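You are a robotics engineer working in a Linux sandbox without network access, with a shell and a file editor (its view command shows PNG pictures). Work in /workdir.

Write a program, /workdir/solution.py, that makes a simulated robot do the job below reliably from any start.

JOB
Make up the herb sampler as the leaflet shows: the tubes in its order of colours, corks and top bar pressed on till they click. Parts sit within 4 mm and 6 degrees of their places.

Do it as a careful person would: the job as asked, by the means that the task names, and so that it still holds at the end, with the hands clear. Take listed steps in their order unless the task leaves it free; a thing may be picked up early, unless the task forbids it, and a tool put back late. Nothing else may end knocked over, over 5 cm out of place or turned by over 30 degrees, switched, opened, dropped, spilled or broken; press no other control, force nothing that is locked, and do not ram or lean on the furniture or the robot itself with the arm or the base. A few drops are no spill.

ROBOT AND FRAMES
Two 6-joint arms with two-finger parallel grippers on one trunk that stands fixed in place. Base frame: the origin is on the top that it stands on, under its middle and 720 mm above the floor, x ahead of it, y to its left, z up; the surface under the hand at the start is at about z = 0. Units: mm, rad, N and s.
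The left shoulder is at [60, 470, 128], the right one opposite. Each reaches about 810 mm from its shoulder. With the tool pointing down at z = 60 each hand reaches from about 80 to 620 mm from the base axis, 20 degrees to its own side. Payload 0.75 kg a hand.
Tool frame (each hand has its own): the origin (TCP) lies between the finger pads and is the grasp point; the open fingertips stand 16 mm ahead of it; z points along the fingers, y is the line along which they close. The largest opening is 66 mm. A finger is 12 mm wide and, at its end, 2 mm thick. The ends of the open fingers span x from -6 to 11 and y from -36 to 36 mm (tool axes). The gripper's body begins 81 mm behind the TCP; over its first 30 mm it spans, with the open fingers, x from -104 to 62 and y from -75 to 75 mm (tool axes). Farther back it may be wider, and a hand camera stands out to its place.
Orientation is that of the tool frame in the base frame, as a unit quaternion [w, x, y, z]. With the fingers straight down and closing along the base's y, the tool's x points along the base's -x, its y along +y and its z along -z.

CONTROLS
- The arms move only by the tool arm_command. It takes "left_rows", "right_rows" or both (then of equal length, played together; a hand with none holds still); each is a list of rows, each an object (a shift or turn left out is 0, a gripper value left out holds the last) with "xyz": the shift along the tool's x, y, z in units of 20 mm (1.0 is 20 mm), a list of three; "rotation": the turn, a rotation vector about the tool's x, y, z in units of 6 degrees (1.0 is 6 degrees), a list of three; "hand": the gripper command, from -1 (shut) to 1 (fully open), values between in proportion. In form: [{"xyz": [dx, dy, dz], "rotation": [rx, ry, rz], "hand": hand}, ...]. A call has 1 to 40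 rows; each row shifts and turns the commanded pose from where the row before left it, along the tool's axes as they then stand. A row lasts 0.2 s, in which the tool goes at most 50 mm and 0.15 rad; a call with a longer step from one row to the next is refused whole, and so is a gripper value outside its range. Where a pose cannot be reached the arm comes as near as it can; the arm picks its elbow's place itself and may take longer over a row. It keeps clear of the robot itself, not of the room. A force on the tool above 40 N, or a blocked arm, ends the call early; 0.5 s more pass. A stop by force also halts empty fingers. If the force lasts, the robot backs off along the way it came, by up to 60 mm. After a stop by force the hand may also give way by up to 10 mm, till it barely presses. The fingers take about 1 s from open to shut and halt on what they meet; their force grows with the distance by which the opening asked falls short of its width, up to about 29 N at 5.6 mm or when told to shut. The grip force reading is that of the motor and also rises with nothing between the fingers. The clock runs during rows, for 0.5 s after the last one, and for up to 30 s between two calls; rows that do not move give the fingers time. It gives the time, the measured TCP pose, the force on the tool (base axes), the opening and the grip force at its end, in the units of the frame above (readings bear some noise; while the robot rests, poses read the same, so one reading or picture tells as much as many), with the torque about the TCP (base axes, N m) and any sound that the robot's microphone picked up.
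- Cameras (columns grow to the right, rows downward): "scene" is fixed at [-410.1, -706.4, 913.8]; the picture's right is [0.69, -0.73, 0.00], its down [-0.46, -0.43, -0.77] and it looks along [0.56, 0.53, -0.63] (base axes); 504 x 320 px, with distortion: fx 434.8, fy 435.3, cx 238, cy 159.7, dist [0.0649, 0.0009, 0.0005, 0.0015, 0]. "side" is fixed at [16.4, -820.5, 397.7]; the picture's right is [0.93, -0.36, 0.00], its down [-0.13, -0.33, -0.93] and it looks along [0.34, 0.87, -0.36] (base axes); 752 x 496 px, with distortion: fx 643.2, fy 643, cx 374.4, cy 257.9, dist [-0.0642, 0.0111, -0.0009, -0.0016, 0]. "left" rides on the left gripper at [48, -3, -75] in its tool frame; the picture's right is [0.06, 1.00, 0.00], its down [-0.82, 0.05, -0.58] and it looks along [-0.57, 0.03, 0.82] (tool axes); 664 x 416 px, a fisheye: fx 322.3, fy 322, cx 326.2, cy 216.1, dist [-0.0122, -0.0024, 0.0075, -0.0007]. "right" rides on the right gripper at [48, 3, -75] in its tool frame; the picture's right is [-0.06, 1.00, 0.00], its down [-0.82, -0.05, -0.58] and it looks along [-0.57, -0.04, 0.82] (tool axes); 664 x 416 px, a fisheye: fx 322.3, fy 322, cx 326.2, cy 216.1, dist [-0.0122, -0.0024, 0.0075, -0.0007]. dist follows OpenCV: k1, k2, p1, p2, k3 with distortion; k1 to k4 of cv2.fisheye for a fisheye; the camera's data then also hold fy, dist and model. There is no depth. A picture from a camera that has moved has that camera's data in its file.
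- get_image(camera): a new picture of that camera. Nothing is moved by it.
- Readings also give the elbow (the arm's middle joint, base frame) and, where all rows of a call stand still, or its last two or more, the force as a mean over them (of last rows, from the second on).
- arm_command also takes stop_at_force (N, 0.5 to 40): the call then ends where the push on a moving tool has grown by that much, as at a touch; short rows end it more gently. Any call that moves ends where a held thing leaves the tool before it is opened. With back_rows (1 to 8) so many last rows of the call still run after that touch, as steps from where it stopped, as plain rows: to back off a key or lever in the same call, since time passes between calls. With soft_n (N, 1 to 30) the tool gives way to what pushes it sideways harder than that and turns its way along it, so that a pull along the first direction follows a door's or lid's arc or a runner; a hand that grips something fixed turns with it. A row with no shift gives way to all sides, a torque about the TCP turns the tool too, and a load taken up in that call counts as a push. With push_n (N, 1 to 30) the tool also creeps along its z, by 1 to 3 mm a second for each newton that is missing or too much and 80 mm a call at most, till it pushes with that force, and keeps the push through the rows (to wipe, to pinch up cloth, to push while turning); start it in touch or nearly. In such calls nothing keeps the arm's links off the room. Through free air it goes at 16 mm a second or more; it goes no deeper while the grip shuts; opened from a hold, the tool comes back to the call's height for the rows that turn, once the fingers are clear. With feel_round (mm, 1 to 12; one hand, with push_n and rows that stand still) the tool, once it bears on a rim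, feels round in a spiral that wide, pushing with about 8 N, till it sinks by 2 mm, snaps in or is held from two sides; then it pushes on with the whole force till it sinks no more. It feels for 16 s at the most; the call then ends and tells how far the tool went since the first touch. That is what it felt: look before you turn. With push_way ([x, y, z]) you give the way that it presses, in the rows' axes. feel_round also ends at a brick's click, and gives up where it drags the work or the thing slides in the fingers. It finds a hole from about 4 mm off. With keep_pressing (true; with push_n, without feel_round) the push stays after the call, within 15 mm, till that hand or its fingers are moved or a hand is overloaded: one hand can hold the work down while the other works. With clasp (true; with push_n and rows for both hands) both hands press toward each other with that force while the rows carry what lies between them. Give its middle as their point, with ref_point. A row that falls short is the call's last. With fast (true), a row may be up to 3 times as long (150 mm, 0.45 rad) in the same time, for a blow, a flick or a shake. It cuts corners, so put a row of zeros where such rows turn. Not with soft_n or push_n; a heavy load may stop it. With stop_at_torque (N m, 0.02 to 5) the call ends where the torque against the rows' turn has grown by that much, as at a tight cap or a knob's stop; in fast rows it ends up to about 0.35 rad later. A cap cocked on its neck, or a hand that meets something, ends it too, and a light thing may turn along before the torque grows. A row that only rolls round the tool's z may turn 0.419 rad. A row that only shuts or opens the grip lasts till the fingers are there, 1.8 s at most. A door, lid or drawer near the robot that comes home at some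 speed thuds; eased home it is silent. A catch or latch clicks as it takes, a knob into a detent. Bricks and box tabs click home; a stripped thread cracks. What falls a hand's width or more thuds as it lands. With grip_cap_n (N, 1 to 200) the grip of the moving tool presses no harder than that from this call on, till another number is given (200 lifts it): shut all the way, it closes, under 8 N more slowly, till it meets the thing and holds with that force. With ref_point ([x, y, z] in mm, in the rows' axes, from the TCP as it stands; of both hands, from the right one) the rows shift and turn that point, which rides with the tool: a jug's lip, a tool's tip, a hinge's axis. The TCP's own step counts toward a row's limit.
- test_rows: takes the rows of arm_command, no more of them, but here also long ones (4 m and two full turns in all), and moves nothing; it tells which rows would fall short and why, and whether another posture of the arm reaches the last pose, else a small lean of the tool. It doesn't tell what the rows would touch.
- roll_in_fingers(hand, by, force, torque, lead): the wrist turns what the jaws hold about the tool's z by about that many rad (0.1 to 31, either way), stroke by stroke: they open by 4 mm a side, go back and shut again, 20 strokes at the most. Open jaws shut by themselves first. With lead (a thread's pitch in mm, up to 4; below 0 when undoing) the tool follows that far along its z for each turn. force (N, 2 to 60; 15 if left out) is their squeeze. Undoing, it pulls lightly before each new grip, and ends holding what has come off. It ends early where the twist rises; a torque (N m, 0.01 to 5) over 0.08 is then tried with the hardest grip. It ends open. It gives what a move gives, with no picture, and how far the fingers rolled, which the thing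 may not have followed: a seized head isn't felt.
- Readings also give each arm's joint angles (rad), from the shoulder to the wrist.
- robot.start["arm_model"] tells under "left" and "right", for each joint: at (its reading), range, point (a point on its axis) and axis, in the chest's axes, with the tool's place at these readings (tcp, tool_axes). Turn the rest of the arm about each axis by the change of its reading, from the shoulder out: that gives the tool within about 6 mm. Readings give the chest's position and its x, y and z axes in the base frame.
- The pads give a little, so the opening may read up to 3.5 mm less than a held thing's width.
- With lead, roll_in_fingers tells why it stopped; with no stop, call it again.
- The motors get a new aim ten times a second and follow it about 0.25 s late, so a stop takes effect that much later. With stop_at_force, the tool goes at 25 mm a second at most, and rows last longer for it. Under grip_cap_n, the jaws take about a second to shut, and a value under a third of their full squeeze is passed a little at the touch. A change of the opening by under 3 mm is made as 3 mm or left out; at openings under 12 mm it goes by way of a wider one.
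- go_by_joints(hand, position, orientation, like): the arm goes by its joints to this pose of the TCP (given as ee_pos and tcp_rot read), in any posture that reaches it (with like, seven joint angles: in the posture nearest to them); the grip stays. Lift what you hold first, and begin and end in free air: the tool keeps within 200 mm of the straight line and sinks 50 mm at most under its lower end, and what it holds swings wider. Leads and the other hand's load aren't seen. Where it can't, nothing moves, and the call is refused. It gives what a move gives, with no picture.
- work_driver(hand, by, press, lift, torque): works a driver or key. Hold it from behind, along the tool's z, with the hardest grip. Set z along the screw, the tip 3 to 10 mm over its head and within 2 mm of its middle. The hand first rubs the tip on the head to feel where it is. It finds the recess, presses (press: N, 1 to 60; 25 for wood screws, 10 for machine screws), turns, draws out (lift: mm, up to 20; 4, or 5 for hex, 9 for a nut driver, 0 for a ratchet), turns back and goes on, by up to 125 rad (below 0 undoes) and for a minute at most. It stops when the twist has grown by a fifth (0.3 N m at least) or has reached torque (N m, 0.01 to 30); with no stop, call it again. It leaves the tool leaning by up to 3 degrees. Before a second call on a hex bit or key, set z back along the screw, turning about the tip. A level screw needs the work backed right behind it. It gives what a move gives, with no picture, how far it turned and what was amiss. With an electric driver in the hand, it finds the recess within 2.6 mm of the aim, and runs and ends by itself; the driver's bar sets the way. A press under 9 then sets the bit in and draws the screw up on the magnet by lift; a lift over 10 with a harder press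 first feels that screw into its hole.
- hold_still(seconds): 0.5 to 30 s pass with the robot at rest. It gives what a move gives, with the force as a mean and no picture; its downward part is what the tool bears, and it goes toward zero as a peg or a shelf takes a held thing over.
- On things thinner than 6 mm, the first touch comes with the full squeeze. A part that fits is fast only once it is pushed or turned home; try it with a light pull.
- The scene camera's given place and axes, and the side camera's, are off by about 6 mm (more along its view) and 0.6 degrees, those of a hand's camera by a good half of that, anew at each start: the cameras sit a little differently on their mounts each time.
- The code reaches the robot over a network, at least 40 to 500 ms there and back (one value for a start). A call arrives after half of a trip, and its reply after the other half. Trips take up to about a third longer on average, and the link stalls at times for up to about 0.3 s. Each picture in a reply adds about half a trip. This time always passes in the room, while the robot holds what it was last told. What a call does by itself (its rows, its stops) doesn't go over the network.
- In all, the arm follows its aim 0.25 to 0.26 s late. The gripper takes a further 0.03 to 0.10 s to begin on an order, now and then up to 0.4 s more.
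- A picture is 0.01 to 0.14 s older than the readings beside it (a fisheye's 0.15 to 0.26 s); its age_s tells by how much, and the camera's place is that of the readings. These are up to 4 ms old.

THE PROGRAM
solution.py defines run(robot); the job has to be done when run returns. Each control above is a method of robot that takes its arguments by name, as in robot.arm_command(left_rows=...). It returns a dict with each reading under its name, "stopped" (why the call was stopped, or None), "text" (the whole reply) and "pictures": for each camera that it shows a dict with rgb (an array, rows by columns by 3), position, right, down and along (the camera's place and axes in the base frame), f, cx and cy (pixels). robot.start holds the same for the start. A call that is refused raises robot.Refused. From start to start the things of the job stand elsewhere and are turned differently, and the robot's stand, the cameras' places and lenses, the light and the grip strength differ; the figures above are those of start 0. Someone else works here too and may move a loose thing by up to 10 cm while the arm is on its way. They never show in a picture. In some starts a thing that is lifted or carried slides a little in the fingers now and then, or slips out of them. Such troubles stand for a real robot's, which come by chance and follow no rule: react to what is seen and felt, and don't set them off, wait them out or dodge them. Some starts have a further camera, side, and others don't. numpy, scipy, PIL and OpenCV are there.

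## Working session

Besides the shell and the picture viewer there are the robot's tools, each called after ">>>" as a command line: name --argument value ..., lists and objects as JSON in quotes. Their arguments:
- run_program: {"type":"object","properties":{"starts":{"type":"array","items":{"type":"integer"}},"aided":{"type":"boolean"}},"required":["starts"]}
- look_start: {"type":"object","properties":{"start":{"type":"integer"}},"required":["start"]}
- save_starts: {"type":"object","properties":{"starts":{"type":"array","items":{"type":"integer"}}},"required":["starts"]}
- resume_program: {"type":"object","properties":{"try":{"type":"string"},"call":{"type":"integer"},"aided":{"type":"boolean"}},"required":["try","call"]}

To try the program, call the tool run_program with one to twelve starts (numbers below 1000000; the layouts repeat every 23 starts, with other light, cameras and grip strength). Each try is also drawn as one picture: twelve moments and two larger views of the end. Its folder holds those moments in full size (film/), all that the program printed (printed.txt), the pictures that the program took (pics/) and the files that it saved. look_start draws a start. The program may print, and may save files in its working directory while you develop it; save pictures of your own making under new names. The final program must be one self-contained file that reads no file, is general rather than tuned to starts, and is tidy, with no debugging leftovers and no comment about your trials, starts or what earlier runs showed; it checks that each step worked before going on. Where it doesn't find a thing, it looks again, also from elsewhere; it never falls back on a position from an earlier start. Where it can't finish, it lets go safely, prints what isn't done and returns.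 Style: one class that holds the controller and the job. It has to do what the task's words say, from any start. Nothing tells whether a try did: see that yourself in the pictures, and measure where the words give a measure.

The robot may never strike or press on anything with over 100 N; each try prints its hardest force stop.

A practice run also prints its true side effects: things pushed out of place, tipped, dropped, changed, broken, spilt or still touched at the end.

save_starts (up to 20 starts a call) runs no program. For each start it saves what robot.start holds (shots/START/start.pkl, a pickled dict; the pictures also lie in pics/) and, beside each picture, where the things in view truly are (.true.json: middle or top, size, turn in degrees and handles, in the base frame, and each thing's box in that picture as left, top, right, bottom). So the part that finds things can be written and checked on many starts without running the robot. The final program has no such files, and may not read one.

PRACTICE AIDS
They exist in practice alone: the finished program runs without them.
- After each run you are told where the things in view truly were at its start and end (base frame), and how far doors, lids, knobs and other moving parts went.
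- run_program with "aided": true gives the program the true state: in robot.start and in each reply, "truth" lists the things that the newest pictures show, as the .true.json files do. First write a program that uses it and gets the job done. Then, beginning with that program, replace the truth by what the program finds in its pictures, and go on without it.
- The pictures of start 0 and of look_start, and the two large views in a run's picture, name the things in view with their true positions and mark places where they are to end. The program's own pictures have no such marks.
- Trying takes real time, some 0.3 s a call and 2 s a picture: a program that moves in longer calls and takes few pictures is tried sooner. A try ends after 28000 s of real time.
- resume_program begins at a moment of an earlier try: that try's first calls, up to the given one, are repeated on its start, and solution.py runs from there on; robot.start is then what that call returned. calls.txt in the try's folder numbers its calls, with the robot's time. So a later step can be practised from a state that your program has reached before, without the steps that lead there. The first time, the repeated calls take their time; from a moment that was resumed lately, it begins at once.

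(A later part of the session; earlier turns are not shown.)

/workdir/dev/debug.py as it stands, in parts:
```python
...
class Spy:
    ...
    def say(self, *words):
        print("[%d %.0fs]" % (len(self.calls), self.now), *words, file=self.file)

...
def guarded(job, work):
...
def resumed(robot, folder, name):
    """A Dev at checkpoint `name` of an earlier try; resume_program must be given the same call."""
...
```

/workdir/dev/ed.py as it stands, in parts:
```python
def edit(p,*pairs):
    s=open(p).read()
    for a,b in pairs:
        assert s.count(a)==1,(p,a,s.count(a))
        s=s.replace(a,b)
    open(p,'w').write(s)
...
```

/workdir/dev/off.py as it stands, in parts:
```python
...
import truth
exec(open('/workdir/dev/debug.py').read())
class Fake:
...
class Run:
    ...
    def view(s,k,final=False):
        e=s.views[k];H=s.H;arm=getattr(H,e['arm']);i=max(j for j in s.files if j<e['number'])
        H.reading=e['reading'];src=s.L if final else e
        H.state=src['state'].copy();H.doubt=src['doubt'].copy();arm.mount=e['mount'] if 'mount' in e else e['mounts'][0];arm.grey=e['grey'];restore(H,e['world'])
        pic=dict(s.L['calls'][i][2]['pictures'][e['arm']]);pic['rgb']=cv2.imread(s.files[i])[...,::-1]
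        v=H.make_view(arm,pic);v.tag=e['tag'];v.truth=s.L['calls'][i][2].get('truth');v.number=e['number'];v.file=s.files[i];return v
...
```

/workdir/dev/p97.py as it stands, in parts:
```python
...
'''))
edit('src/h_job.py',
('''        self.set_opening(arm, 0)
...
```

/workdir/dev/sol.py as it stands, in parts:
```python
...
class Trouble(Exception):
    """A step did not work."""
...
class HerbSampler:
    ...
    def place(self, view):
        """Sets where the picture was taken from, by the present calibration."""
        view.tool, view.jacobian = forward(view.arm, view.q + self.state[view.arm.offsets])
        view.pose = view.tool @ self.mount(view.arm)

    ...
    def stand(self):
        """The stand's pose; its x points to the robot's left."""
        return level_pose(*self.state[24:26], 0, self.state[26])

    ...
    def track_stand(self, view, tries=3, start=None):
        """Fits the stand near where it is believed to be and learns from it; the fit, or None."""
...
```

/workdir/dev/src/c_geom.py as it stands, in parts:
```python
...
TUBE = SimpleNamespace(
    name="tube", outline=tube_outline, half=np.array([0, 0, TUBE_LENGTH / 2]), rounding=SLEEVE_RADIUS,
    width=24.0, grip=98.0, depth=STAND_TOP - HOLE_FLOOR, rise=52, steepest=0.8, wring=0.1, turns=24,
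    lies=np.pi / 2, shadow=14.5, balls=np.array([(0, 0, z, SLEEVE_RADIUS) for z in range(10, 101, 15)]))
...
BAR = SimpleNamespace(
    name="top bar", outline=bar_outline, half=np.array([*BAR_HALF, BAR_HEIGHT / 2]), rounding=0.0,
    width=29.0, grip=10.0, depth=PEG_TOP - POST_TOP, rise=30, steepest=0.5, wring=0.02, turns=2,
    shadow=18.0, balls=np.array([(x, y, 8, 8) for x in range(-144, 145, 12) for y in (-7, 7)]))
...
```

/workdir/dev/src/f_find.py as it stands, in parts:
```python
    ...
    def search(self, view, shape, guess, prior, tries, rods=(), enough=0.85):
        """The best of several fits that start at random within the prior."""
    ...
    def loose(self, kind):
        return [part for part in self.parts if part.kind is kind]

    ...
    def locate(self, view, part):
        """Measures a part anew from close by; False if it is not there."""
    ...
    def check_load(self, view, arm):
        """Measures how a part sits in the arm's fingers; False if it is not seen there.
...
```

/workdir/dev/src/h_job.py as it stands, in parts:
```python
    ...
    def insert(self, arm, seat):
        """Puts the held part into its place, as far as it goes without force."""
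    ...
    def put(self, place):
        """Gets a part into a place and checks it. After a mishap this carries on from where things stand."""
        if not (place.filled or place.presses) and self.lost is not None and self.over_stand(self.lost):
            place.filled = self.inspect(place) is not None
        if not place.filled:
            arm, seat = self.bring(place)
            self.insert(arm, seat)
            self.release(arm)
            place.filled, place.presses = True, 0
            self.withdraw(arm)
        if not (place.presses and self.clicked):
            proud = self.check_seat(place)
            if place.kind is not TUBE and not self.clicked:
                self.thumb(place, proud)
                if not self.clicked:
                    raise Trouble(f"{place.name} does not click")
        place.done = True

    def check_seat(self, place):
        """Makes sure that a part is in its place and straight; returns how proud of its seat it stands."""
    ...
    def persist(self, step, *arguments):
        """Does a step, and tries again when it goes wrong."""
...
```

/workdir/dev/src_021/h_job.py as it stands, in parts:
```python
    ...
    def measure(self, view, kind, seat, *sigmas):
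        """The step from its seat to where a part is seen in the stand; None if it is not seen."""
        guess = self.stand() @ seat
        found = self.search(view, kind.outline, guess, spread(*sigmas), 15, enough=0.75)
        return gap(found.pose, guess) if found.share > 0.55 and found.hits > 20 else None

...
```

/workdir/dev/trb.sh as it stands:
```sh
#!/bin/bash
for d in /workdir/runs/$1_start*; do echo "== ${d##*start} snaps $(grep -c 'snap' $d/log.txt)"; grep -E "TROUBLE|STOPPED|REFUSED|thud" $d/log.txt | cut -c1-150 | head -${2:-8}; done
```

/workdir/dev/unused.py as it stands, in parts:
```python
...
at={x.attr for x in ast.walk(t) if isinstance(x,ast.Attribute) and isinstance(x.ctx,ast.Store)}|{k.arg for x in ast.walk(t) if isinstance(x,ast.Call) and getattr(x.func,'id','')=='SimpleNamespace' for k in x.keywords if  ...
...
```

```bash
cd /workdir/dev; cat > /tmp/e.py <<'E'
import sys;sys.path.insert(0,'/workdir/dev')
from ed import edit
edit('src/h_job.py',('''        if not (place.presses and self.clicked):
            proud = self.check_seat(place)
            if place.kind is not TUBE and not self.clicked:
''','''        if not self.clicked:
            proud = self.check_seat(place)
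            if place.kind is not TUBE:
'''),
('''        """Gets a part into a place and checks it. After a mishap this carries on from where things stand."""
''','''        """Gets a part into a place, proved by sight or by its click. After a mishap this carries on from there."""
'''))
E
python3 /tmp/e.py; awk 'length>120' src/*.py; ./build.sh none.py; python3 unused.py; cat > t119.py <<'E'
from off import *
R=Run('045_start194');v=R.view(R.at(535));H=R.H;H.track_stand(v);p=H.measure(v,H.places[-1]);print(None if p is None else (p-H.stand()@H.places[-1].seat)[:3,3].round(1))
R=Run('037_start190')
import re
for line in open(R.path+'/log.txt'):
    if re.search(r'v(469|478|491) ',line): print(line.strip()[:150])
for n in (469,478,491):
    v=R.view(R.at(n));H=R.H;H.setbacks=0
    ld=[a for a in H.arms if a.load]
    if ld:
        a=ld[0];b=a.load.held.copy();print(n,H.check_load(v,a),(a.load.held-b)[:3,3].round(1))
    elif H.loose(BAR):
        part=H.loose(BAR)[0];b=part.pose;print(n,H.locate(v,part),(part.pose-b)[:3,3].round(1))
    else:
        H.track_stand(v);p=H.measure(v,H.places[-1]);print(n,None if p is None else (p-H.stand()@H.places[-1].seat)[:3,3].round(1))
E
python3 t119.py; time python3 t112.py
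```

```text
unused __init__
local balance self
local mask_fingers self
local teak self
local match_ends self
local sleeve_colour self
local showing self
local grip self
local long_way self
attrs set()
None
[469 824s]     load v469 L True [-0.2, -0.0, 0.4][0.4, -1.0, 1.4]
[478 838s]     track v478 [-0.0, -0.0, -0.0][-0.0, 0.0, 0.0] fit(59 0.95)
[478 838s]     measure v478 top bar None
[491 859s]     track v491 [-0.1, 0.3, -0.0][0.0, -0.0, -0.0] fit(47 0.64)
[491 859s]     measure v491 top bar [0.4, -0.1, 1.1][1.9, -0.9, -0.5]
469 True [ 72.8   2.  -21.9]
478 [37.1 66.5  6.3]
491 [38.7 68.2  7.2]
locate true guess 80 none 0 bad 0 
locate slid guess 160 none 3 bad 11 _56:440 x57[49.6, 0.1, -0.3] _56:440 x-96[-11.0, 2.3, -6.3] 102:416 x57[-9.0, 1.6, -4.7] 102:416 x-96[-8.9, 1.7, -4.7] 112:498 x-96[7.0, -1.6, 4.3] 130:441 x57[61.8, -2.1, 19.0] 158:498 x57[55.0, -0.1, -0.2] 158:498 x-96[-96.5, -0.0, -0.1] 194:491 x57[-8.9, 2.7, -6.5]
own true guess 96 none 0 bad 1 _56:446 x0[4.6, 0.0, 0.4]
own slid guess 192 none 5 bad 19 _56:469 x85[86.2, 0.1, 0.6] _56:469 x-48[-46.7, -0.0, -0.4] 102:422 x25[24.6, 0.1, -0.4] 102:446 x-49[-10.7, -0.0, -0.4] 114:469 x25[22.8, 0.0, -0.3] 114:469 x-95[-96.1, 0.1, 0.4] 116:515 x85[85.3, 0.0, -0.0] 158:513 x39[39.7, 0.1, 0.0] 158:513 x-49[-13.5, 0.1, 0.1]
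watch true guess 78 none 0 bad 1 116:550 x0[-5.3, -0.3, -0.1]
watch slid guess 156 none 12 bad 8 _60:435 x-49[-48.7, -0.0, -0.1] _68:520 x-49[-49.7, 0.3, -0.1] _68:537 x-14[-11.9, 0.1, 0.1] 103:476 x39[38.9, 0.1, 0.0] 103:476 x-49[-53.6, -0.3, -0.5] 162:527 x-59[-58.1, 0.1, 0.0] 194:503 x85[81.1, 0.2, -0.7] 198:510 x-48[-48.8, -0.1, -0.1]
measure true guess 75 none 1 bad 1 190:491 x0[0.4, 1.3, 3.1]
measure slid guess 150 none 6 bad 12 _62:497 x-14[-11.9, -0.2, -0.9] _73:476 x60[60.2, 0.4, -1.9] 108:474 x-14[-14.1, -0.0, -1.1] 111:481 x-48[-49.0, -0.0, 0.7] 118:483 x-14[-9.9, -3.5, -4.4] 120:615 x-48[-47.2, -0.0, -0.8] 162:559 x24[23.3, 1.7, 12.7] 190:491 x-49[-124.9, 0.5, 0.6] 194:535 x78[33.3, 0.4, 0.5]
real	3m13.349s
user	6m8.775s
sys	0m0.904s
```

```bash
cd /workdir/dev; grep -n "def resumed" -A22 debug.py; grep -n "def guarded" -A14 debug.py; cat e31.py; cat none.py; cat build.sh; sed -n '484,488p;529,534p' /workdir/runs/045_start194/calls.txt | cut -c1-120
```

```text
198:def resumed(robot, folder, name):
199-    """A Dev at checkpoint `name` of an earlier try; resume_program must be given the same call."""
200-    class Old:
201-        start = pickle.load(open(folder + "/log.pkl", "rb"))["start"]
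202-        def __getattr__(self, key): return getattr(robot, key)
203-    H = Dev(Old())
204-    H.resume("%s/cp_%s.pkl" % (folder, name))
205-    H.reading = H.robot.hold_still(seconds=0.5)
206-    return H
207-
208-
209-class Dropper(Dev):
210-    """Lets go of parts on the way, for practice. drops: {(kind name, n-th carry): part of the way}"""
211-    drops, carries, due = {}, None, None
212-
213-    def carry(self, arm, *args):
214-        self.carries = self.carries or {}
215-        name = arm.load.kind.name
216-        self.carries[name] = self.carries.get(name, 0) + 1
217-        self.due = self.drops.get((name, self.carries[name]))
218-        try: return super().carry(arm, *args)
219-        finally: self.due = None
220-
182:def guarded(job, work):
183-    try:
184-        work()
185-    except Exception:
186-        job.say(traceback.format_exc())
187-        print(traceback.format_exc().splitlines()[-1][-150:])
188-    finally:
189-        job.save()
190-
191-
192-def run(robot):
193-    H = Dev(robot)
194-    guarded(H, H.run)
195-    H.checkpoint("end")
196-


def run(robot):
    L = pickle.load(open("/workdir/runs/037_start190/log.pkl", "rb"))
    H = resumed(robot, "/workdir/runs/037_start190", "456")
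    e = [e for e in L["views"] if e["number"] == 478][0]
    restore(H, e["world"]); H.state, H.doubt = e["state"], e["doubt"]
    H.recover()
    def work():
        for place in H.places:
            if not place.done: H.persist(H.put, place)
        H.persist(H.clear_away)
    guarded(H, work)

#!/bin/bash
# build.sh [experiment.py]: sol.py = the clean program; solution.py = sol.py + debug + experiment
cd /workdir/dev; cat src/*.py > sol.py
if [ -n "$1" ]; then cat sol.py debug.py $1 > ../solution.py; else cp sol.py ../solution.py; fi
python3 -m py_compile ../solution.py
484 831.2 s arm_command
485 833.4 s arm_command
486 836.6 s arm_command
487 837.8 s hold_still
488 838.0 s get_image
529 907.7 s arm_command
530 909.2 s arm_command
531 910.8 s arm_command
532 911.7 s go_by_joints
533 912.6 s go_by_joints
534 913.8 s hold_still
```

```bash
cd /workdir/dev; cat > e33.py <<'E'


def run(robot):
    H = resumed(robot, "/workdir/runs/045_start194", "485")
    lead = H.lead
    once = []
    def jolting(arm, *angles):
        lead(arm, *angles)
        if H.clicked and not once:
            once.append(1)
            H.say("FORCED stop")
            raise Trouble("forced stop")
    H.lead = jolting
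    def work():
        for place in H.places:
            if not place.done: H.persist(H.put, place)
        H.persist(H.clear_away)
    guarded(H, work)
E
./build.sh e33.py
```

```text
(no output)
```

>>> resume_program --try "045_start194" --call 485

```text
start 194: the program ran to its end; ended at 970 s after 88 calls; force stops 0; side effects: none; picture: runs/046_start194/film.png
truly, at the start (base frame, mm): teak tube stand middle [349.0, 16.0, 73.0], turned -95.0 degrees; moringa tube middle [353.0, 378.0, 61.0], turned -90.0 degrees; roselle tube middle [293.0, 379.0, 61.0], turned -90.0 degrees; lemongrass tube middle [353.0, 262.0, 61.0], turned -90.0 degrees; blue pea tube middle [293.0, 321.0, 61.0], turned -90.0 degrees; turmeric tube middle [293.0, 263.0, 61.0], turned -90.0 degrees; basil tube middle [353.0, 320.0, 61.0], turned -90.0 degrees; cork middle [277.0, -186.0, 13.0], turned -143.0 degrees; cork middle [311.0, -260.0, 18.0], turned 16.0 degrees; cork middle [336.0, -344.0, 18.0], turned 174.0 degrees; cork middle [368.0, -215.0, 18.0], turned 95.0 degrees; cork middle [389.0, -257.0, 18.0], turned 72.0 degrees; cork middle [271.0, -319.0, 12.0], turned 17.0 degrees; top bar middle [441.0, 144.0, 8.0], turned -92.0 degrees; small parts board middle [343.0, -273.0, 3.0], turned -85.0 degrees; filling block middle [323.0, 320.0, 13.0], turned -90.0 degrees
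truly, at the end (base frame, mm): teak tube stand middle [349.0, 16.0, 73.0], turned -95.0 degrees; moringa tube middle [358.0, 121.0, 65.0], turned -153.0 degrees; roselle tube middle [354.0, 79.0, 65.0], turned -131.0 degrees; lemongrass tube middle [351.0, 36.0, 65.0], turned -105.0 degrees; blue pea tube middle [347.0, -6.0, 65.0], turned -137.0 degrees; turmeric tube middle [343.0, -47.0, 65.0], turned -98.0 degrees; basil tube middle [339.0, -89.0, 65.0], turned -128.0 degrees; cork middle [358.0, 121.0, 121.0], turned -158.0 degrees; cork middle [339.0, -89.0, 121.0], turned 31.0 degrees; cork middle [354.0, 79.0, 121.0], turned -95.0 degrees; cork middle [347.0, -6.0, 121.0], turned 65.0 degrees; cork middle [343.0, -47.0, 121.0], turned 94.0 degrees; cork middle [351.0, 36.0, 121.0], turned 36.0 degrees; top bar middle [349.0, 16.0, 142.0], turned -95.0 degrees; filling block middle [323.0, 320.0, 13.0], turned -90.0 degrees; tea towel middle [347.0, -479.0, 15.0], its own corners [[223.0, -441.0, 1.0], [210.0, -563.0, 1.0], [485.0, -576.0, 1.0], [499.0, -434.0, 1.0]], 44% lying open
```

```bash
cd /workdir/dev; ./build.sh none.py; rm -rf src_047; cp -r src src_047
```

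```text
(no output)
```

>>> run_program --starts '[204,205,206,207,208,209,210,211,212,213,214,215]'

```text
start 204: the program ran to its end; ended at 975 s after 526 calls; force stops 0; side effects: none; picture: runs/047_start204/film.png
truly, at the start (base frame, mm): teak tube stand middle [354.0, 17.0, 73.0], turned -92.0 degrees; moringa tube middle [379.0, 409.0, 61.0], turned -80.0 degrees; roselle tube middle [320.0, 399.0, 61.0], turned -80.0 degrees; lemongrass tube middle [399.0, 295.0, 61.0], turned -80.0 degrees; blue pea tube middle [330.0, 342.0, 61.0], turned -80.0 degrees; turmeric tube middle [340.0, 285.0, 61.0], turned -80.0 degrees; basil tube middle [389.0, 352.0, 61.0], turned -80.0 degrees; cork middle [287.0, -191.0, 18.0], turned 41.0 degrees; cork middle [404.0, -313.0, 12.0], turned 161.0 degrees; cork middle [301.0, -346.0, 13.0], turned -2.0 degrees; cork middle [337.0, -195.0, 18.0], turned -78.0 degrees; cork middle [420.0, -198.0, 13.0], turned 82.0 degrees; cork middle [353.0, -294.0, 18.0], turned 4.0 degrees; top bar middle [435.0, 29.0, 8.0], turned -89.0 degrees; filling block middle [359.0, 347.0, 13.0], turned -80.0 degrees; small parts board middle [338.0, -250.0, 3.0], turned -90.0 degrees
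truly, at the end (base frame, mm): teak tube stand middle [354.0, 17.0, 73.0], turned -92.0 degrees; moringa tube middle [358.0, 121.0, 65.0], turned -147.0 degrees; roselle tube middle [356.0, 80.0, 65.0], turned -127.0 degrees; lemongrass tube middle [355.0, 38.0, 65.0], turned -114.0 degrees; blue pea tube middle [353.0, -4.0, 65.0], turned -131.0 degrees; turmeric tube middle [351.0, -46.0, 65.0], turned -93.0 degrees; basil tube middle [350.0, -88.0, 65.0], turned -121.0 degrees; cork middle [353.0, -4.0, 121.0], turned 78.0 degrees; cork middle [355.0, 38.0, 121.0], turned -167.0 degrees; cork middle [358.0, 121.0, 121.0], turned -25.0 degrees; cork middle [351.0, -46.0, 121.0], turned -52.0 degrees; cork middle [356.0, 80.0, 121.0], turned -102.0 degrees; cork middle [350.0, -88.0, 121.0], turned 31.0 degrees; top bar middle [354.0, 17.0, 142.0], turned -92.0 degrees; filling block middle [357.0, 347.0, 13.0], turned -79.0 degrees; tea towel middle [347.0, -479.0, 15.0], its own corners [[223.0, -441.0, 1.0], [210.0, -563.0, 1.0], [485.0, -576.0, 1.0], [500.0, -434.0, 1.0]], 44% lying open

start 205: the program ran to its end; ended at 836 s after 464 calls; force stops 0; side effects: none; picture: runs/047_start205/film.png
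truly, at the start (base frame, mm): teak tube stand middle [334.0, 23.0, 73.0], turned -88.0 degrees; moringa tube middle [405.0, 388.0, 61.0], turned -101.0 degrees; roselle tube middle [346.0, 399.0, 61.0], turned -101.0 degrees; lemongrass tube middle [383.0, 274.0, 61.0], turned -101.0 degrees; blue pea tube middle [335.0, 342.0, 61.0], turned -101.0 degrees; turmeric tube middle [324.0, 285.0, 61.0], turned -101.0 degrees; basil tube middle [394.0, 331.0, 61.0], turned -101.0 degrees; cork middle [281.0, -201.0, 18.0], turned 46.0 degrees; cork middle [404.0, -254.0, 12.0], turned 11.0 degrees; cork middle [305.0, -322.0, 18.0], turned 97.0 degrees; cork middle [361.0, -206.0, 18.0], turned 97.0 degrees; cork middle [361.0, -299.0, 18.0], turned 31.0 degrees; cork middle [375.0, -355.0, 13.0], turned 29.0 degrees; top bar middle [438.0, 32.0, 8.0], turned -88.0 degrees; small parts board middle [338.0, -265.0, 3.0], turned -83.0 degrees; sampler leaflet middle [583.0, 83.0, 133.0], turned -92.0 degrees
truly, at the end (base frame, mm): teak tube stand middle [334.0, 23.0, 73.0], turned -88.0 degrees; moringa tube middle [329.0, 127.0, 65.0], turned -161.0 degrees; roselle tube middle [332.0, 85.0, 65.0], turned -145.0 degrees; lemongrass tube middle [334.0, 44.0, 65.0], turned -128.0 degrees; blue pea tube middle [336.0, 2.0, 65.0], turned -148.0 degrees; turmeric tube middle [337.0, -40.0, 65.0], turned -93.0 degrees; basil tube middle [338.0, -82.0, 65.0], turned -136.0 degrees; cork middle [336.0, 2.0, 121.0], turned 56.0 degrees; cork middle [338.0, -82.0, 121.0], turned 41.0 degrees; cork middle [332.0, 85.0, 121.0], turned 112.0 degrees; cork middle [337.0, -40.0, 121.0], turned 119.0 degrees; cork middle [334.0, 44.0, 121.0], turned 78.0 degrees; cork middle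 [329.0, 127.0, 121.0], turned -118.0 degrees; top bar middle [334.0, 23.0, 142.0], turned -88.0 degrees; filling block middle [363.0, 337.0, 13.0], turned -101.0 degrees; tea towel middle [347.0, -479.0, 15.0], its own corners [[223.0, -441.0, 1.0], [210.0, -563.0, 1.0], [485.0, -576.0, 1.0], [500.0, -434.0, 1.0]], 44% lying open

start 206: the program ran to its end; ended at 859 s after 514 calls; force stops 0; side effects: none; picture: runs/047_start206/film.png
truly, at the start (base frame, mm): teak tube stand middle [335.0, -33.0, 73.0], turned -93.0 degrees; moringa tube middle [386.0, 327.0, 61.0], turned -105.0 degrees; roselle tube middle [328.0, 343.0, 61.0], turned -105.0 degrees; lemongrass tube middle [356.0, 215.0, 61.0], turned -105.0 degrees; blue pea tube middle [313.0, 287.0, 61.0], turned -105.0 degrees; turmeric tube middle [298.0, 231.0, 61.0], turned -105.0 degrees; basil tube middle [371.0, 271.0, 61.0], turned -105.0 degrees; cork middle [264.0, -238.0, 13.0], turned 90.0 degrees; cork middle [308.0, -300.0, 18.0], turned 90.0 degrees; cork middle [308.0, -356.0, 18.0], turned 90.0 degrees; cork middle [410.0, -218.0, 13.0], turned -63.0 degrees; cork middle [368.0, -300.0, 18.0], turned 90.0 degrees; cork middle [403.0, -384.0, 12.0], turned -89.0 degrees; top bar middle [422.0, -5.0, 8.0], turned -88.0 degrees; sampler leaflet middle [595.0, 18.0, 133.0], turned -83.0 degrees; small parts board middle [338.0, -300.0, 3.0], turned -90.0 degrees
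truly, at the end (base frame, mm): teak tube stand middle [335.0, -33.0, 73.0], turned -93.0 degrees; moringa tube middle [340.0, 72.0, 65.0], turned -160.0 degrees; roselle tube middle [338.0, 30.0, 65.0], turned -143.0 degrees; lemongrass tube middle [336.0, -12.0, 65.0], turned -143.0 degrees; blue pea tube middle [333.0, -53.0, 65.0], turned -150.0 degrees; turmeric tube middle [331.0, -95.0, 65.0], turned -153.0 degrees; basil tube middle [329.0, -137.0, 65.0], turned -151.0 degrees; cork middle [340.0, 72.0, 121.0], turned -155.0 degrees; cork middle [333.0, -53.0, 121.0], turned 112.0 degrees; cork middle [329.0, -137.0, 121.0], turned 121.0 degrees; cork middle [338.0, 30.0, 121.0], turned 18.0 degrees; cork middle [331.0, -95.0, 121.0], turned 119.0 degrees; cork middle [336.0, -12.0, 121.0], turned -106.0 degrees; top bar middle [335.0, -33.0, 142.0], turned -93.0 degrees; small parts board middle [338.0, -300.0, 3.0], turned -90.0 degrees; filling block middle [342.0, 279.0, 13.0], turned -105.0 degrees

start 207: the program ran to its end; ended at 1110 s after 531 calls; force stops 0; side effects: none; picture: runs/047_start207/film.png
truly, at the start (base frame, mm): teak tube stand middle [313.0, -10.0, 73.0], turned 88.0 degrees; moringa tube middle [370.0, 336.0, 61.0], turned -84.0 degrees; roselle tube middle [310.0, 330.0, 61.0], turned -84.0 degrees; lemongrass tube middle [381.0, 220.0, 61.0], turned -84.0 degrees; blue pea tube middle [316.0, 272.0, 61.0], turned -84.0 degrees; turmeric tube middle [322.0, 214.0, 61.0], turned -84.0 degrees; basil tube middle [376.0, 278.0, 61.0], turned -84.0 degrees; cork middle [290.0, -252.0, 18.0], turned 151.0 degrees; cork middle [286.0, -308.0, 18.0], turned -117.0 degrees; cork middle [337.0,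 -383.0, 18.0], turned 120.0 degrees; cork middle [413.0, -268.0, 13.0], turned -95.0 degrees; cork middle [367.0, -323.0, 18.0], turned 90.0 degrees; cork middle [388.0, -386.0, 18.0], turned -179.0 degrees; top bar middle [446.0, -20.0, 8.0], turned 96.0 degrees; small parts board middle [337.0, -323.0, 3.0], turned -90.0 degrees; filling block middle [346.0, 275.0, 13.0], turned -84.0 degrees
truly, at the end (base frame, mm): teak tube stand middle [313.0, -10.0, 73.0], turned 88.0 degrees; moringa tube middle [310.0, -115.0, 65.0], turned -138.0 degrees; roselle tube middle [311.0, -73.0, 65.0], turned -118.0 degrees; lemongrass tube middle [313.0, -31.0, 65.0], turned -107.0 degrees; blue pea tube middle [314.0, 11.0, 65.0], turned -109.0 degrees; turmeric tube middle [316.0, 53.0, 65.0], turned 167.0 degrees; basil tube middle [317.0, 94.0, 65.0], turned -130.0 degrees; cork middle [313.0, -31.0, 121.0], turned 165.0 degrees; cork middle [311.0, -73.0, 121.0], turned -95.0 degrees; cork middle [314.0, 11.0, 121.0], turned -139.0 degrees; cork middle [317.0, 94.0, 121.0], turned 13.0 degrees; cork middle [310.0, -115.0, 121.0], turned 121.0 degrees; cork middle [316.0, 53.0, 121.0], turned -91.0 degrees; top bar middle [313.0, -10.0, 142.0], turned 88.0 degrees; small parts board middle [337.0, -323.0, 3.0], turned -90.0 degrees; filling block middle [348.0, 275.0, 13.0], turned -84.0 degrees

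start 208: the program ran to its end; ended at 992 s after 503 calls; force stops 0; side effects: none; picture: runs/047_start208/film.png
truly, at the start (base frame, mm): teak tube stand middle [326.0, 93.0, 73.0], turned -90.0 degrees; moringa tube middle [399.0, 431.0, 61.0], turned -86.0 degrees; roselle tube middle [339.0, 427.0, 61.0], turned -86.0 degrees; lemongrass tube middle [407.0, 315.0, 61.0], turned -86.0 degrees; blue pea tube middle [343.0, 369.0, 61.0], turned -86.0 degrees; turmeric tube middle [347.0, 311.0, 61.0], turned -86.0 degrees; basil tube middle [403.0, 373.0, 61.0], turned -86.0 degrees; cork middle [326.0, -107.0, 13.0], turned 147.0 degrees; cork middle [308.0, -200.0, 18.0], turned 90.0 degrees; cork middle [317.0, -273.0, 18.0], turned -172.0 degrees; cork middle [360.0, -145.0, 18.0], turned 16.0 degrees; cork middle [368.0, -200.0, 18.0], turned 90.0 degrees; cork middle [368.0, -256.0, 18.0], turned 90.0 degrees; top bar middle [416.0, -37.0, 8.0], turned 92.0 degrees; small parts board middle [338.0, -200.0, 3.0], turned -90.0 degrees; filling block middle [373.0, 371.0, 13.0], turned -86.0 degrees
truly, at the end (base frame, mm): teak tube stand middle [259.0, 107.0, 73.0], turned -90.0 degrees; moringa tube middle [260.0, 212.0, 65.0], turned -155.0 degrees; roselle tube middle [259.0, 170.0, 65.0], turned -138.0 degrees; lemongrass tube middle [259.0, 128.0, 65.0], turned -108.0 degrees; blue pea tube middle [259.0, 86.0, 65.0], turned -142.0 degrees; turmeric tube middle [258.0, 44.0, 65.0], turned -111.0 degrees; basil tube middle [258.0, 2.0, 65.0], turned -132.0 degrees; cork middle [260.0, 212.0, 121.0], turned 172.0 degrees; cork middle [258.0, 2.0, 121.0], turned 104.0 degrees; cork middle [259.0, 170.0, 121.0],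 turned -119.0 degrees; cork middle [259.0, 86.0, 121.0], turned 0.0 degrees; cork middle [258.0, 44.0, 121.0], turned 123.0 degrees; cork middle [259.0, 128.0, 121.0], turned 147.0 degrees; top bar middle [259.0, 107.0, 142.0], turned 90.0 degrees; tea towel middle [347.0, -429.0, 15.0], its own corners [[223.0, -391.0, 1.0], [210.0, -513.0, 1.0], [485.0, -526.0, 1.0], [500.0, -384.0, 1.0]], 44% lying open; filling block middle [373.0, 371.0, 13.0], turned -86.0 degrees

start 209: the program ran to its end; ended at 937 s after 536 calls; force stops 0; side effects: none; picture: runs/047_start209/film.png
truly, at the start (base frame, mm): teak tube stand middle [345.0, 75.0, 73.0], turned -94.0 degrees; moringa tube middle [403.0, 427.0, 61.0], turned -107.0 degrees; roselle tube middle [346.0, 445.0, 61.0], turned -107.0 degrees; lemongrass tube middle [368.0, 316.0, 61.0], turned -107.0 degrees; blue pea tube middle [329.0, 389.0, 61.0], turned -107.0 degrees; turmeric tube middle [311.0, 334.0, 61.0], turned -107.0 degrees; basil tube middle [386.0, 371.0, 61.0], turned -107.0 degrees; cork middle [300.0, -150.0, 18.0], turned -147.0 degrees; cork middle [380.0, -259.0, 18.0], turned -51.0 degrees; cork middle [277.0, -280.0, 12.0], turned -164.0 degrees; cork middle [375.0, -144.0, 18.0], turned 90.0 degrees; cork middle [375.0, -200.0, 18.0], turned 90.0 degrees; cork middle [330.0, -308.0, 13.0], turned 6.0 degrees; top bar middle [447.0, 64.0, 8.0], turned -86.0 degrees; small parts board middle [345.0, -200.0, 3.0], turned -90.0 degrees; filling block middle [357.0, 380.0, 13.0], turned -107.0 degrees
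truly, at the end (base frame, mm): teak tube stand middle [345.0, 75.0, 73.0], turned -94.0 degrees; moringa tube middle [353.0, 180.0, 65.0], turned -180.0 degrees; roselle tube middle [350.0, 138.0, 65.0], turned -167.0 degrees; lemongrass tube middle [346.0, 97.0, 65.0], turned -127.0 degrees; blue pea tube middle [344.0, 55.0, 65.0], turned -156.0 degrees; turmeric tube middle [340.0, 12.0, 65.0], turned -144.0 degrees; basil tube middle [337.0, -30.0, 65.0], turned -155.0 degrees; cork middle [340.0, 12.0, 121.0], turned -145.0 degrees; cork middle [346.0, 97.0, 121.0], turned 14.0 degrees; cork middle [350.0, 138.0, 121.0], turned -108.0 degrees; cork middle [344.0, 55.0, 121.0], turned 100.0 degrees; cork middle [337.0, -30.0, 121.0], turned 106.0 degrees; cork middle [353.0, 180.0, 121.0], turned 11.0 degrees; top bar middle [345.0, 75.0, 142.0], turned -94.0 degrees; filling block middle [357.0, 381.0, 13.0], turned -108.0 degrees; tea towel middle [347.0, -429.0, 15.0], its own corners [[223.0, -391.0, 1.0], [210.0, -513.0, 1.0], [485.0, -526.0, 1.0], [500.0, -384.0, 1.0]], 44% lying open

start 210: the program ran to its end; ended at 870 s after 525 calls; force stops 0; side effects: none; picture: runs/047_start210/film.png
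truly, at the start (base frame, mm): teak tube stand middle [334.0, 14.0, 73.0], turned -87.0 degrees; moringa tube middle [350.0, 378.0, 61.0], turned -90.0 degrees; roselle tube middle [290.0, 377.0, 61.0], turned -90.0 degrees; lemongrass tube middle [350.0, 262.0, 61.0], turned -90.0 degrees; blue pea tube middle [290.0, 319.0, 61.0], turned -90.0 degrees; turmeric tube middle [290.0, 261.0, 61.0], turned -90.0 degrees; basil tube middle [350.0, 320.0, 61.0], turned -90.0 degrees; cork middle [294.0, -189.0, 18.0], turned 22.0 degrees; cork middle [340.0, -263.0, 18.0], turned -68.0 degrees; cork middle [314.0, -329.0, 18.0], turned -135.0 degrees; cork middle [365.0, -197.0, 18.0], turned 89.0 degrees; cork middle [408.0, -281.0, 12.0], turned 60.0 degrees; cork middle [378.0, -354.0, 13.0], turned -22.0 degrees; top bar middle [441.0, 43.0, 8.0], turned -89.0 degrees; small parts board middle [333.0, -252.0, 3.0], turned -91.0 degrees; filling block middle [320.0, 319.0, 13.0], turned -90.0 degrees
truly, at the end (base frame, mm): teak tube stand middle [334.0, 14.0, 73.0], turned -87.0 degrees; moringa tube middle [328.0, 119.0, 65.0], turned -146.0 degrees; roselle tube middle [331.0, 77.0, 65.0], turned -125.0 degrees; lemongrass tube middle [333.0, 36.0, 65.0], turned -110.0 degrees; blue pea tube middle [335.0, -6.0, 65.0], turned -101.0 degrees; turmeric tube middle [337.0, -48.0, 65.0], turned -89.0 degrees; basil tube middle [339.0, -90.0, 65.0], turned -119.0 degrees; cork middle [335.0, -6.0, 121.0], turned -11.0 degrees; cork middle [339.0, -90.0, 121.0], turned -41.0 degrees; cork middle [331.0, 77.0, 121.0], turned -131.0 degrees; cork middle [337.0, -48.0, 121.0], turned 94.0 degrees; cork middle [333.0, 36.0, 121.0], turned 94.0 degrees; cork middle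 [328.0, 119.0, 121.0], turned -38.0 degrees; top bar middle [334.0, 14.0, 142.0], turned -87.0 degrees; filling block middle [320.0, 319.0, 13.0], turned -90.0 degrees; tea towel middle [347.0, -479.0, 15.0], its own corners [[223.0, -441.0, 1.0], [210.0, -563.0, 1.0], [485.0, -576.0, 1.0], [500.0, -434.0, 1.0]], 44% lying open

start 211: the program ran to its end; ended at 784 s after 482 calls; force stops 0; side effects: none; picture: runs/047_start211/film.png
truly, at the start (base frame, mm): teak tube stand middle [273.0, 47.0, 73.0], turned 57.0 degrees; moringa tube middle [405.0, 373.0, 61.0], turned -110.0 degrees; roselle tube middle [348.0, 394.0, 61.0], turned -110.0 degrees; lemongrass tube middle [365.0, 264.0, 61.0], turned -110.0 degrees; blue pea tube middle [329.0, 339.0, 61.0], turned -110.0 degrees; turmeric tube middle [309.0, 285.0, 61.0], turned -110.0 degrees; basil tube middle [385.0, 319.0, 61.0], turned -110.0 degrees; cork middle [335.0, -158.0, 18.0], turned 69.0 degrees; cork middle [320.0, -227.0, 18.0], turned 173.0 degrees; cork middle [291.0, -264.0, 18.0], turned 76.0 degrees; cork middle [387.0, -157.0, 18.0], turned 65.0 degrees; cork middle [417.0, -215.0, 13.0], turned 75.0 degrees; cork middle [349.0, -279.0, 18.0], turned 76.0 degrees; top bar middle [472.0, -7.0, 8.0], turned -90.0 degrees; small parts board middle [334.0, -217.0, 3.0], turned -104.0 degrees; filling block middle [357.0, 329.0, 13.0], turned -110.0 degrees
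truly, at the end (base frame, mm): teak tube stand middle [273.0, 47.0, 73.0], turned 57.0 degrees; moringa tube middle [216.0, -41.0, 65.0], turned 172.0 degrees; roselle tube middle [239.0, -6.0, 65.0], turned 171.0 degrees; lemongrass tube middle [262.0, 30.0, 65.0], turned -171.0 degrees; blue pea tube middle [284.0, 65.0, 65.0], turned -178.0 degrees; turmeric tube middle [307.0, 101.0, 65.0], turned -167.0 degrees; basil tube middle [330.0, 135.0, 65.0], turned 167.0 degrees; cork middle [239.0, -6.0, 121.0], turned 91.0 degrees; cork middle [216.0, -41.0, 121.0], turned -159.0 degrees; cork middle [284.0, 65.0, 121.0], turned 105.0 degrees; cork middle [262.0, 30.0, 121.0], turned 93.0 degrees; cork middle [330.0, 135.0, 121.0], turned 68.0 degrees; cork middle [307.0, 101.0, 121.0], turned -171.0 degrees; top bar middle [273.0, 47.0, 142.0], turned -123.0 degrees; filling block middle [357.0, 329.0, 13.0], turned -110.0 degrees; tea towel middle [347.0, -479.0, 15.0], its own corners [[223.0, -441.0, 1.0], [210.0, -563.0, 1.0], [485.0, -576.0, 1.0], [499.0, -434.0, 1.0]], 44% lying open

start 212: the program ran to its end; ended at 1078 s after 582 calls; force stops 0; side effects: none; picture: runs/047_start212/film.png
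truly, at the start (base frame, mm): teak tube stand middle [329.0, 44.0, 73.0], turned -102.0 degrees; moringa tube middle [365.0, 409.0, 61.0], turned -71.0 degrees; roselle tube middle [308.0, 390.0, 61.0], turned -71.0 degrees; lemongrass tube middle [402.0, 299.0, 61.0], turned -71.0 degrees; blue pea tube middle [327.0, 335.0, 61.0], turned -71.0 degrees; turmeric tube middle [345.0, 280.0, 61.0], turned -71.0 degrees; basil tube middle [384.0, 354.0, 61.0], turned -71.0 degrees; cork middle [326.0, -238.0, 18.0], turned -174.0 degrees; cork middle [426.0, -195.0, 14.0], turned 94.0 degrees; cork middle [372.0, -259.0, 18.0], turned 165.0 degrees; cork middle [367.0, -145.0, 13.0], turned 175.0 degrees; cork middle [293.0, -142.0, 13.0], turned 5.0 degrees; cork middle [379.0, -349.0, 13.0], turned -6.0 degrees; top bar middle [447.0, 20.0, 8.0], turned -86.0 degrees; filling block middle [355.0, 344.0, 13.0], turned -71.0 degrees; small parts board middle [347.0, -248.0, 3.0], turned -93.0 degrees
truly, at the end (base frame, mm): teak tube stand middle [329.0, 44.0, 73.0], turned -102.0 degrees; moringa tube middle [351.0, 147.0, 65.0], turned -148.0 degrees; roselle tube middle [342.0, 106.0, 65.0], turned -125.0 degrees; lemongrass tube middle [333.0, 65.0, 65.0], turned -102.0 degrees; blue pea tube middle [324.0, 23.0, 65.0], turned -117.0 degrees; turmeric tube middle [315.0, -17.0, 65.0], turned -110.0 degrees; basil tube middle [306.0, -58.0, 65.0], turned -124.0 degrees; cork middle [324.0, 23.0, 121.0], turned -139.0 degrees; cork middle [342.0, 106.0, 121.0], turned -178.0 degrees; cork middle [315.0, -17.0, 121.0], turned -166.0 degrees; cork middle [333.0, 65.0, 121.0], turned 13.0 degrees; cork middle [306.0, -58.0, 121.0], turned -106.0 degrees;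 cork middle [351.0, 147.0, 121.0], turned -17.0 degrees; top bar middle [329.0, 44.0, 142.0], turned -102.0 degrees; filling block middle [355.0, 345.0, 13.0], turned -71.0 degrees; tea towel middle [347.0, -479.0, 15.0], its own corners [[223.0, -441.0, 1.0], [210.0, -563.0, 1.0], [485.0, -576.0, 1.0], [500.0, -434.0, 1.0]], 44% lying open

start 213: the program ran to its end; ended at 877 s after 535 calls; force stops 0; side effects: none; picture: runs/047_start213/film.png
truly, at the start (base frame, mm): teak tube stand middle [296.0, 50.0, 73.0], turned -121.0 degrees; moringa tube middle [360.0, 378.0, 61.0], turned -76.0 degrees; roselle tube middle [302.0, 364.0, 61.0], turned -76.0 degrees; lemongrass tube middle [388.0, 265.0, 61.0], turned -76.0 degrees; blue pea tube middle [316.0, 307.0, 61.0], turned -76.0 degrees; turmeric tube middle [330.0, 251.0, 61.0], turned -76.0 degrees; basil tube middle [374.0, 322.0, 61.0], turned -76.0 degrees; cork middle [313.0, -151.0, 13.0], turned -126.0 degrees; cork middle [311.0, -253.0, 18.0], turned 74.0 degrees; cork middle [386.0, -336.0, 12.0], turned 39.0 degrees; cork middle [404.0, -170.0, 12.0], turned 163.0 degrees; cork middle [420.0, -265.0, 13.0], turned -172.0 degrees; cork middle [341.0, -358.0, 13.0], turned 133.0 degrees; top bar middle [456.0, 30.0, 8.0], turned -90.0 degrees; small parts board middle [339.0, -261.0, 3.0], turned -106.0 degrees; filling block middle [345.0, 315.0, 13.0], turned -76.0 degrees
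truly, at the end (base frame, mm): teak tube stand middle [296.0, 50.0, 73.0], turned -121.0 degrees; moringa tube middle [350.0, 140.0, 65.0], turned -165.0 degrees; roselle tube middle [328.0, 104.0, 65.0], turned -143.0 degrees; lemongrass tube middle [307.0, 68.0, 65.0], turned -105.0 degrees; blue pea tube middle [285.0, 32.0, 65.0], turned -134.0 degrees; turmeric tube middle [264.0, -4.0, 65.0], turned -128.0 degrees; basil tube middle [242.0, -40.0, 65.0], turned -138.0 degrees; cork middle [307.0, 68.0, 121.0], turned 178.0 degrees; cork middle [264.0, -4.0, 121.0], turned 93.0 degrees; cork middle [242.0, -40.0, 121.0], turned 76.0 degrees; cork middle [285.0, 32.0, 121.0], turned -179.0 degrees; cork middle [328.0, 104.0, 121.0], turned -132.0 degrees; cork middle [350.0, 140.0, 121.0], turned -129.0 degrees; top bar middle [296.0, 50.0, 142.0], turned -121.0 degrees; filling block middle [344.0, 314.0, 13.0], turned -76.0 degrees; tea towel middle [347.0, -479.0, 15.0], its own corners [[223.0, -441.0, 1.0], [210.0, -563.0, 1.0], [485.0, -576.0, 1.0], [499.0, -434.0, 1.0]], 44% lying open

start 214: the program ran to its end; ended at 908 s after 509 calls; force stops 0; side effects: none; picture: runs/047_start214/film.png
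truly, at the start (base frame, mm): teak tube stand middle [328.0, -20.0, 73.0], turned -90.0 degrees; moringa tube middle [377.0, 326.0, 61.0], turned -101.0 degrees; roselle tube middle [319.0, 338.0, 61.0], turned -101.0 degrees; lemongrass tube middle [355.0, 212.0, 61.0], turned -101.0 degrees; blue pea tube middle [307.0, 281.0, 61.0], turned -101.0 degrees; turmeric tube middle [296.0, 224.0, 61.0], turned -101.0 degrees; basil tube middle [366.0, 269.0, 61.0], turned -101.0 degrees; cork middle [316.0, -205.0, 13.0], turned -57.0 degrees; cork middle [308.0, -300.0, 18.0], turned 90.0 degrees; cork middle [272.0, -380.0, 12.0], turned 28.0 degrees; cork middle [368.0, -244.0, 18.0], turned 90.0 degrees; cork middle [369.0, -291.0, 18.0], turned 14.0 degrees; cork middle [364.0, -346.0, 18.0], turned 14.0 degrees; top bar middle [443.0, -10.0, 8.0], turned -76.0 degrees; small parts board middle [338.0, -300.0, 3.0], turned -90.0 degrees; filling block middle [337.0, 275.0, 13.0], turned -101.0 degrees
truly, at the end (base frame, mm): teak tube stand middle [328.0, -20.0, 73.0], turned -90.0 degrees; moringa tube middle [328.0, 85.0, 65.0], turned -151.0 degrees; roselle tube middle [328.0, 43.0, 65.0], turned -135.0 degrees; lemongrass tube middle [329.0, 1.0, 65.0], turned -118.0 degrees; blue pea tube middle [328.0, -41.0, 65.0], turned -150.0 degrees; turmeric tube middle [328.0, -83.0, 65.0], turned -144.0 degrees; basil tube middle [328.0, -125.0, 65.0], turned -142.0 degrees; cork middle [328.0, 85.0, 121.0], turned -106.0 degrees; cork middle [328.0, -125.0, 121.0], turned 116.0 degrees; cork middle [328.0, 43.0, 121.0], turned 140.0 degrees; cork middle [328.0, -41.0, 121.0], turned 99.0 degrees; cork middle [328.0, -83.0, 121.0], turned 44.0 degrees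; cork middle [329.0, 1.0, 121.0], turned 51.0 degrees; top bar middle [328.0, -20.0, 142.0], turned -90.0 degrees; filling block middle [336.0, 276.0, 13.0], turned -101.0 degrees; small parts board middle [338.0, -300.0, 3.0], turned -90.0 degrees

start 215: the program ran to its end; ended at 876 s after 486 calls; force stops 0; side effects: none; picture: runs/047_start215/film.png
truly, at the start (base frame, mm): teak tube stand middle [316.0, 81.0, 73.0], turned -81.0 degrees; moringa tube middle [399.0, 424.0, 61.0], turned -95.0 degrees; roselle tube middle [339.0, 430.0, 61.0], turned -95.0 degrees; lemongrass tube middle [388.0, 309.0, 61.0], turned -95.0 degrees; blue pea tube middle [334.0, 372.0, 61.0], turned -95.0 degrees; turmeric tube middle [329.0, 314.0, 61.0], turned -95.0 degrees; basil tube middle [394.0, 366.0, 61.0], turned -95.0 degrees; cork middle [285.0, -146.0, 18.0], turned -142.0 degrees; cork middle [308.0, -203.0, 18.0], turned 89.0 degrees; cork middle [308.0, -259.0, 18.0], turned 89.0 degrees; cork middle [352.0, -163.0, 18.0], turned -3.0 degrees; cork middle [368.0, -203.0, 18.0], turned 89.0 degrees; cork middle [378.0, -314.0, 13.0], turned 178.0 degrees; top bar middle [432.0, 81.0, 8.0], turned 84.0 degrees; small parts board middle [338.0, -203.0, 3.0], turned -91.0 degrees; filling block middle [364.0, 369.0, 13.0], turned -95.0 degrees
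truly, at the end (base frame, mm): teak tube stand middle [316.0, 81.0, 73.0], turned -81.0 degrees; moringa tube middle [301.0, 185.0, 65.0], turned -154.0 degrees; roselle tube middle [306.0, 144.0, 65.0], turned -138.0 degrees; lemongrass tube middle [313.0, 102.0, 65.0], turned -119.0 degrees; blue pea tube middle [319.0, 60.0, 65.0], turned -141.0 degrees; turmeric tube middle [326.0, 19.0, 65.0], turned -130.0 degrees; basil tube middle [332.0, -23.0, 65.0], turned -144.0 degrees; cork middle [319.0, 60.0, 121.0], turned -130.0 degrees; cork middle [313.0, 102.0, 121.0], turned 96.0 degrees; cork middle [306.0, 144.0, 121.0], turned 146.0 degrees; cork middle [326.0, 19.0, 121.0], turned -42.0 degrees; cork middle [332.0, -23.0, 121.0], turned 118.0 degrees; cork middle [301.0, 185.0, 121.0], turned 2.0 degrees; top bar middle [316.0, 81.0, 142.0], turned 99.0 degrees; filling block middle [363.0, 369.0, 13.0], turned -95.0 degrees; tea towel middle [347.0, -429.0, 15.0], its own corners [[223.0, -391.0, 1.0], [210.0, -513.0, 1.0], [485.0, -526.0, 1.0], [500.0, -384.0, 1.0]], 44% lying open
```

```bash
cd /workdir/dev; ./trb.sh 047 | cut -c1-200; for d in /workdir/runs/047_*; do echo -n "$(grep -c 'heard: snap' $d/log.txt) "; cat $d/printed.txt | tail -2; done
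```

```text
== 204 snaps 7
== 205 snaps 7
== 206 snaps 7
[140 238s] TROUBLE in insert L [-105.0, 0.0, 10.0] : the stand is not where it was
== 207 snaps 7
[164 339s] STOPPED arm_command stopped in row 7 (left hand): the held thing left the tool; the commanded pose is now the measured one
[164 339s] TROUBLE in carry L [24] 52 0.80 : the tube has slipped out of the fingers
[308 634s] TROUBLE in take cork([359.6, -328.1, 16.2] t1) plan(R [25, 10, 0, 0] c6) : the cork is not where it was
[347 710s] TROUBLE in take cork([332.2, -388.5, 14.9] t23) plan(R [337, 34, 0, 0] c9) : the cork has moved
== 208 snaps 7
== 209 snaps 7
[404 685s] TROUBLE in take cork([328.1, -309.4, 11.9] t92) plan(R [96, 10, 0, 0] c3) : the cork is not where it was
== 210 snaps 7
[194 316s] STOPPED arm_command stopped in row 7 (left hand): the held thing left the tool; the commanded pose is now the measured one
[194 316s] TROUBLE in take tube([290.1, 318.5, 57.8] t0) plan(L [-33, 18, 0, 0] c1) : the tube has slipped out of the fingers
== 211 snaps 7
== 212 snaps 7
== 213 snaps 7
[374 609s] TROUBLE in take cork([215.0, 210.0, 11.4] t0) plan(L [-59, 10, 0, 0] c5) : the cork is not where it was
[379 616s] TROUBLE in take cork([223.0, 212.1, 16.8] t35) plan(L [306, 18, 0, 0] c12) : the cork has moved
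[438 725s] TROUBLE in take cork([215.0, 210.0, 11.4] t0) plan(L [-59, 10, 0, 0] c6) : the cork is not where it was
[443 732s] TROUBLE in take cork([182.6, 239.4, 12.4] t20) plan(L [286, 18, 0, 0] c8) : the cork has moved
== 214 snaps 7
[190 334s] STOPPED arm_command stopped in row 8 (left hand): the held thing left the tool; the commanded pose is now the measured one
[190 334s] TROUBLE in take tube([304.8, 280.2, 59.4] t0) plan(L [-38, 18, 0, 0] c1) : the tube has slipped out of the fingers
== 215 snaps 7
7 7 7 7 7 7 7 7 7 7 7 7 
```

```bash
cd /workdir/dev; awk -F'[][ ]' '$2>=350 && $2<=392' /workdir/runs/047_start213/log.txt | grep -v "ease" | cut -c1-170; rm -f /tmp/a.png; python3 show.py 2 0.8 047_start213:365,374,379,384 2>&1 | tail -3
```

```text
[350 550s]       pressed [-1.7, -0.5, -0.6] [0.6, 0.5, 16.8]
[351 551s] SOUND heard: snap
[351 551s]       pressed [-2.6, -0.2, -1.7] [12.1, 1.3, 26.2]
[352 552s]       pressed [0.9, -0.4, 1.2] [-1.1, -0.0, -3.7]
[353 554s] CHECKPOINT 353 353
[353 554s] > put cork 2
[353 554s] > take cork([420.3, -258.7, 14.9] t67) plan(R [-17, -22, 0, 0] c12)
[356 567s]     locate v356 cork([422.2, -255.8, 10.1] t70) -> True
[359 573s]     opening 0 25.3 33.4
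[360 575s] > set_down R [24]
[360 575s]     carry R [24] 36.00 0.95 -> None
[362 586s]     carry R [24] 36.00 0.95 -> 5
[364 587s]     load v364 R True [0.4, 0.0, 0.1][0.2, -1.0, -0.2]
[369 596s]     opening 38.30 38.4 0.1
[370 598s] > take cork([215.0, 210.0, 11.4] t0) plan(L [-59, 10, 0, 0] c5)
[374 609s]     locate v374 cork([215.0, 210.0, 11.4] t0) -> False
[374 609s]     find_corks v374 -> [cork([223.0, 212.1, 16.8] t35)]
[374 609s] TROUBLE in take cork([215.0, 210.0, 11.4] t0) plan(L [-59, 10, 0, 0] c5) : the cork is not where it was
[374 609s] > recover 
[376 612s] > put cork 2
[376 612s] > take cork([223.0, 212.1, 16.8] t35) plan(L [306, 18, 0, 0] c12)
[379 616s]     locate v379 cork([223.5, 212.1, 9.3] t1) -> True
[379 616s] TROUBLE in take cork([223.0, 212.1, 16.8] t35) plan(L [306, 18, 0, 0] c12) : the cork has moved
[379 616s] > recover 
[381 618s] > put cork 2
[381 618s] > take cork([223.5, 212.1, 9.3] t1) plan(L [-43, 18, 0, 0] c9)
[384 621s]     locate v384 cork([223.5, 212.3, 9.4] t1) -> True
[387 626s]     opening 0 25.3 32.8
[389 632s]     carry L [24] 30 0.48 -> 15
[389 632s] > insert L [63.0, 0.0, 109.0]
[391 633s]     track v391 [-0.3, -0.2, 0.0][0.0, 0.0, 0.0] fit(47 0.87)
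[391 633s]     load v391 L True [-1.1, -0.1, -0.9][0.3, -1.6, -0.1]
```

```bash
cd /workdir/dev; rm -f /tmp/a.png; python3 show.py 2 0.8 047_start213:364,374,379,438 2>&1 | tail -3; awk -F'[][ ]' '$2>=424 && $2<=450' /workdir/runs/047_start213/log.txt | grep -v "ease" | cut -c1-170
```

```text
[424 690s] > set_down R [24]
[426 702s]     carry R [24] 36.00 0.95 -> 5
[428 703s]     load v428 R True [-0.2, 0.1, 0.6][-0.3, -0.9, 0.4]
[433 711s]     opening 38.10 38.0 0.1
[434 714s] > take cork([215.0, 210.0, 11.4] t0) plan(L [-59, 10, 0, 0] c6)
[438 725s]     locate v438 cork([215.0, 210.0, 11.4] t0) -> False
[438 725s]     find_corks v438 -> [cork([182.6, 239.4, 12.4] t20)]
[438 725s] TROUBLE in take cork([215.0, 210.0, 11.4] t0) plan(L [-59, 10, 0, 0] c6) : the cork is not where it was
[438 725s] > recover 
[440 728s] > put cork 1
[440 728s] > take cork([182.6, 239.4, 12.4] t20) plan(L [286, 18, 0, 0] c8)
[443 732s]     locate v443 cork([182.3, 241.5, 9.1] t1) -> True
[443 732s] TROUBLE in take cork([182.6, 239.4, 12.4] t20) plan(L [286, 18, 0, 0] c8) : the cork has moved
[443 732s] > recover 
[445 735s] > put cork 1
[445 735s] > take cork([182.3, 241.5, 9.1] t1) plan(L [-47, 10, 0, 0] c8)
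[448 739s]     locate v448 cork([182.2, 241.9, 9.5] t1) -> True
[450 743s]     opening 0 25.3 33.1
```

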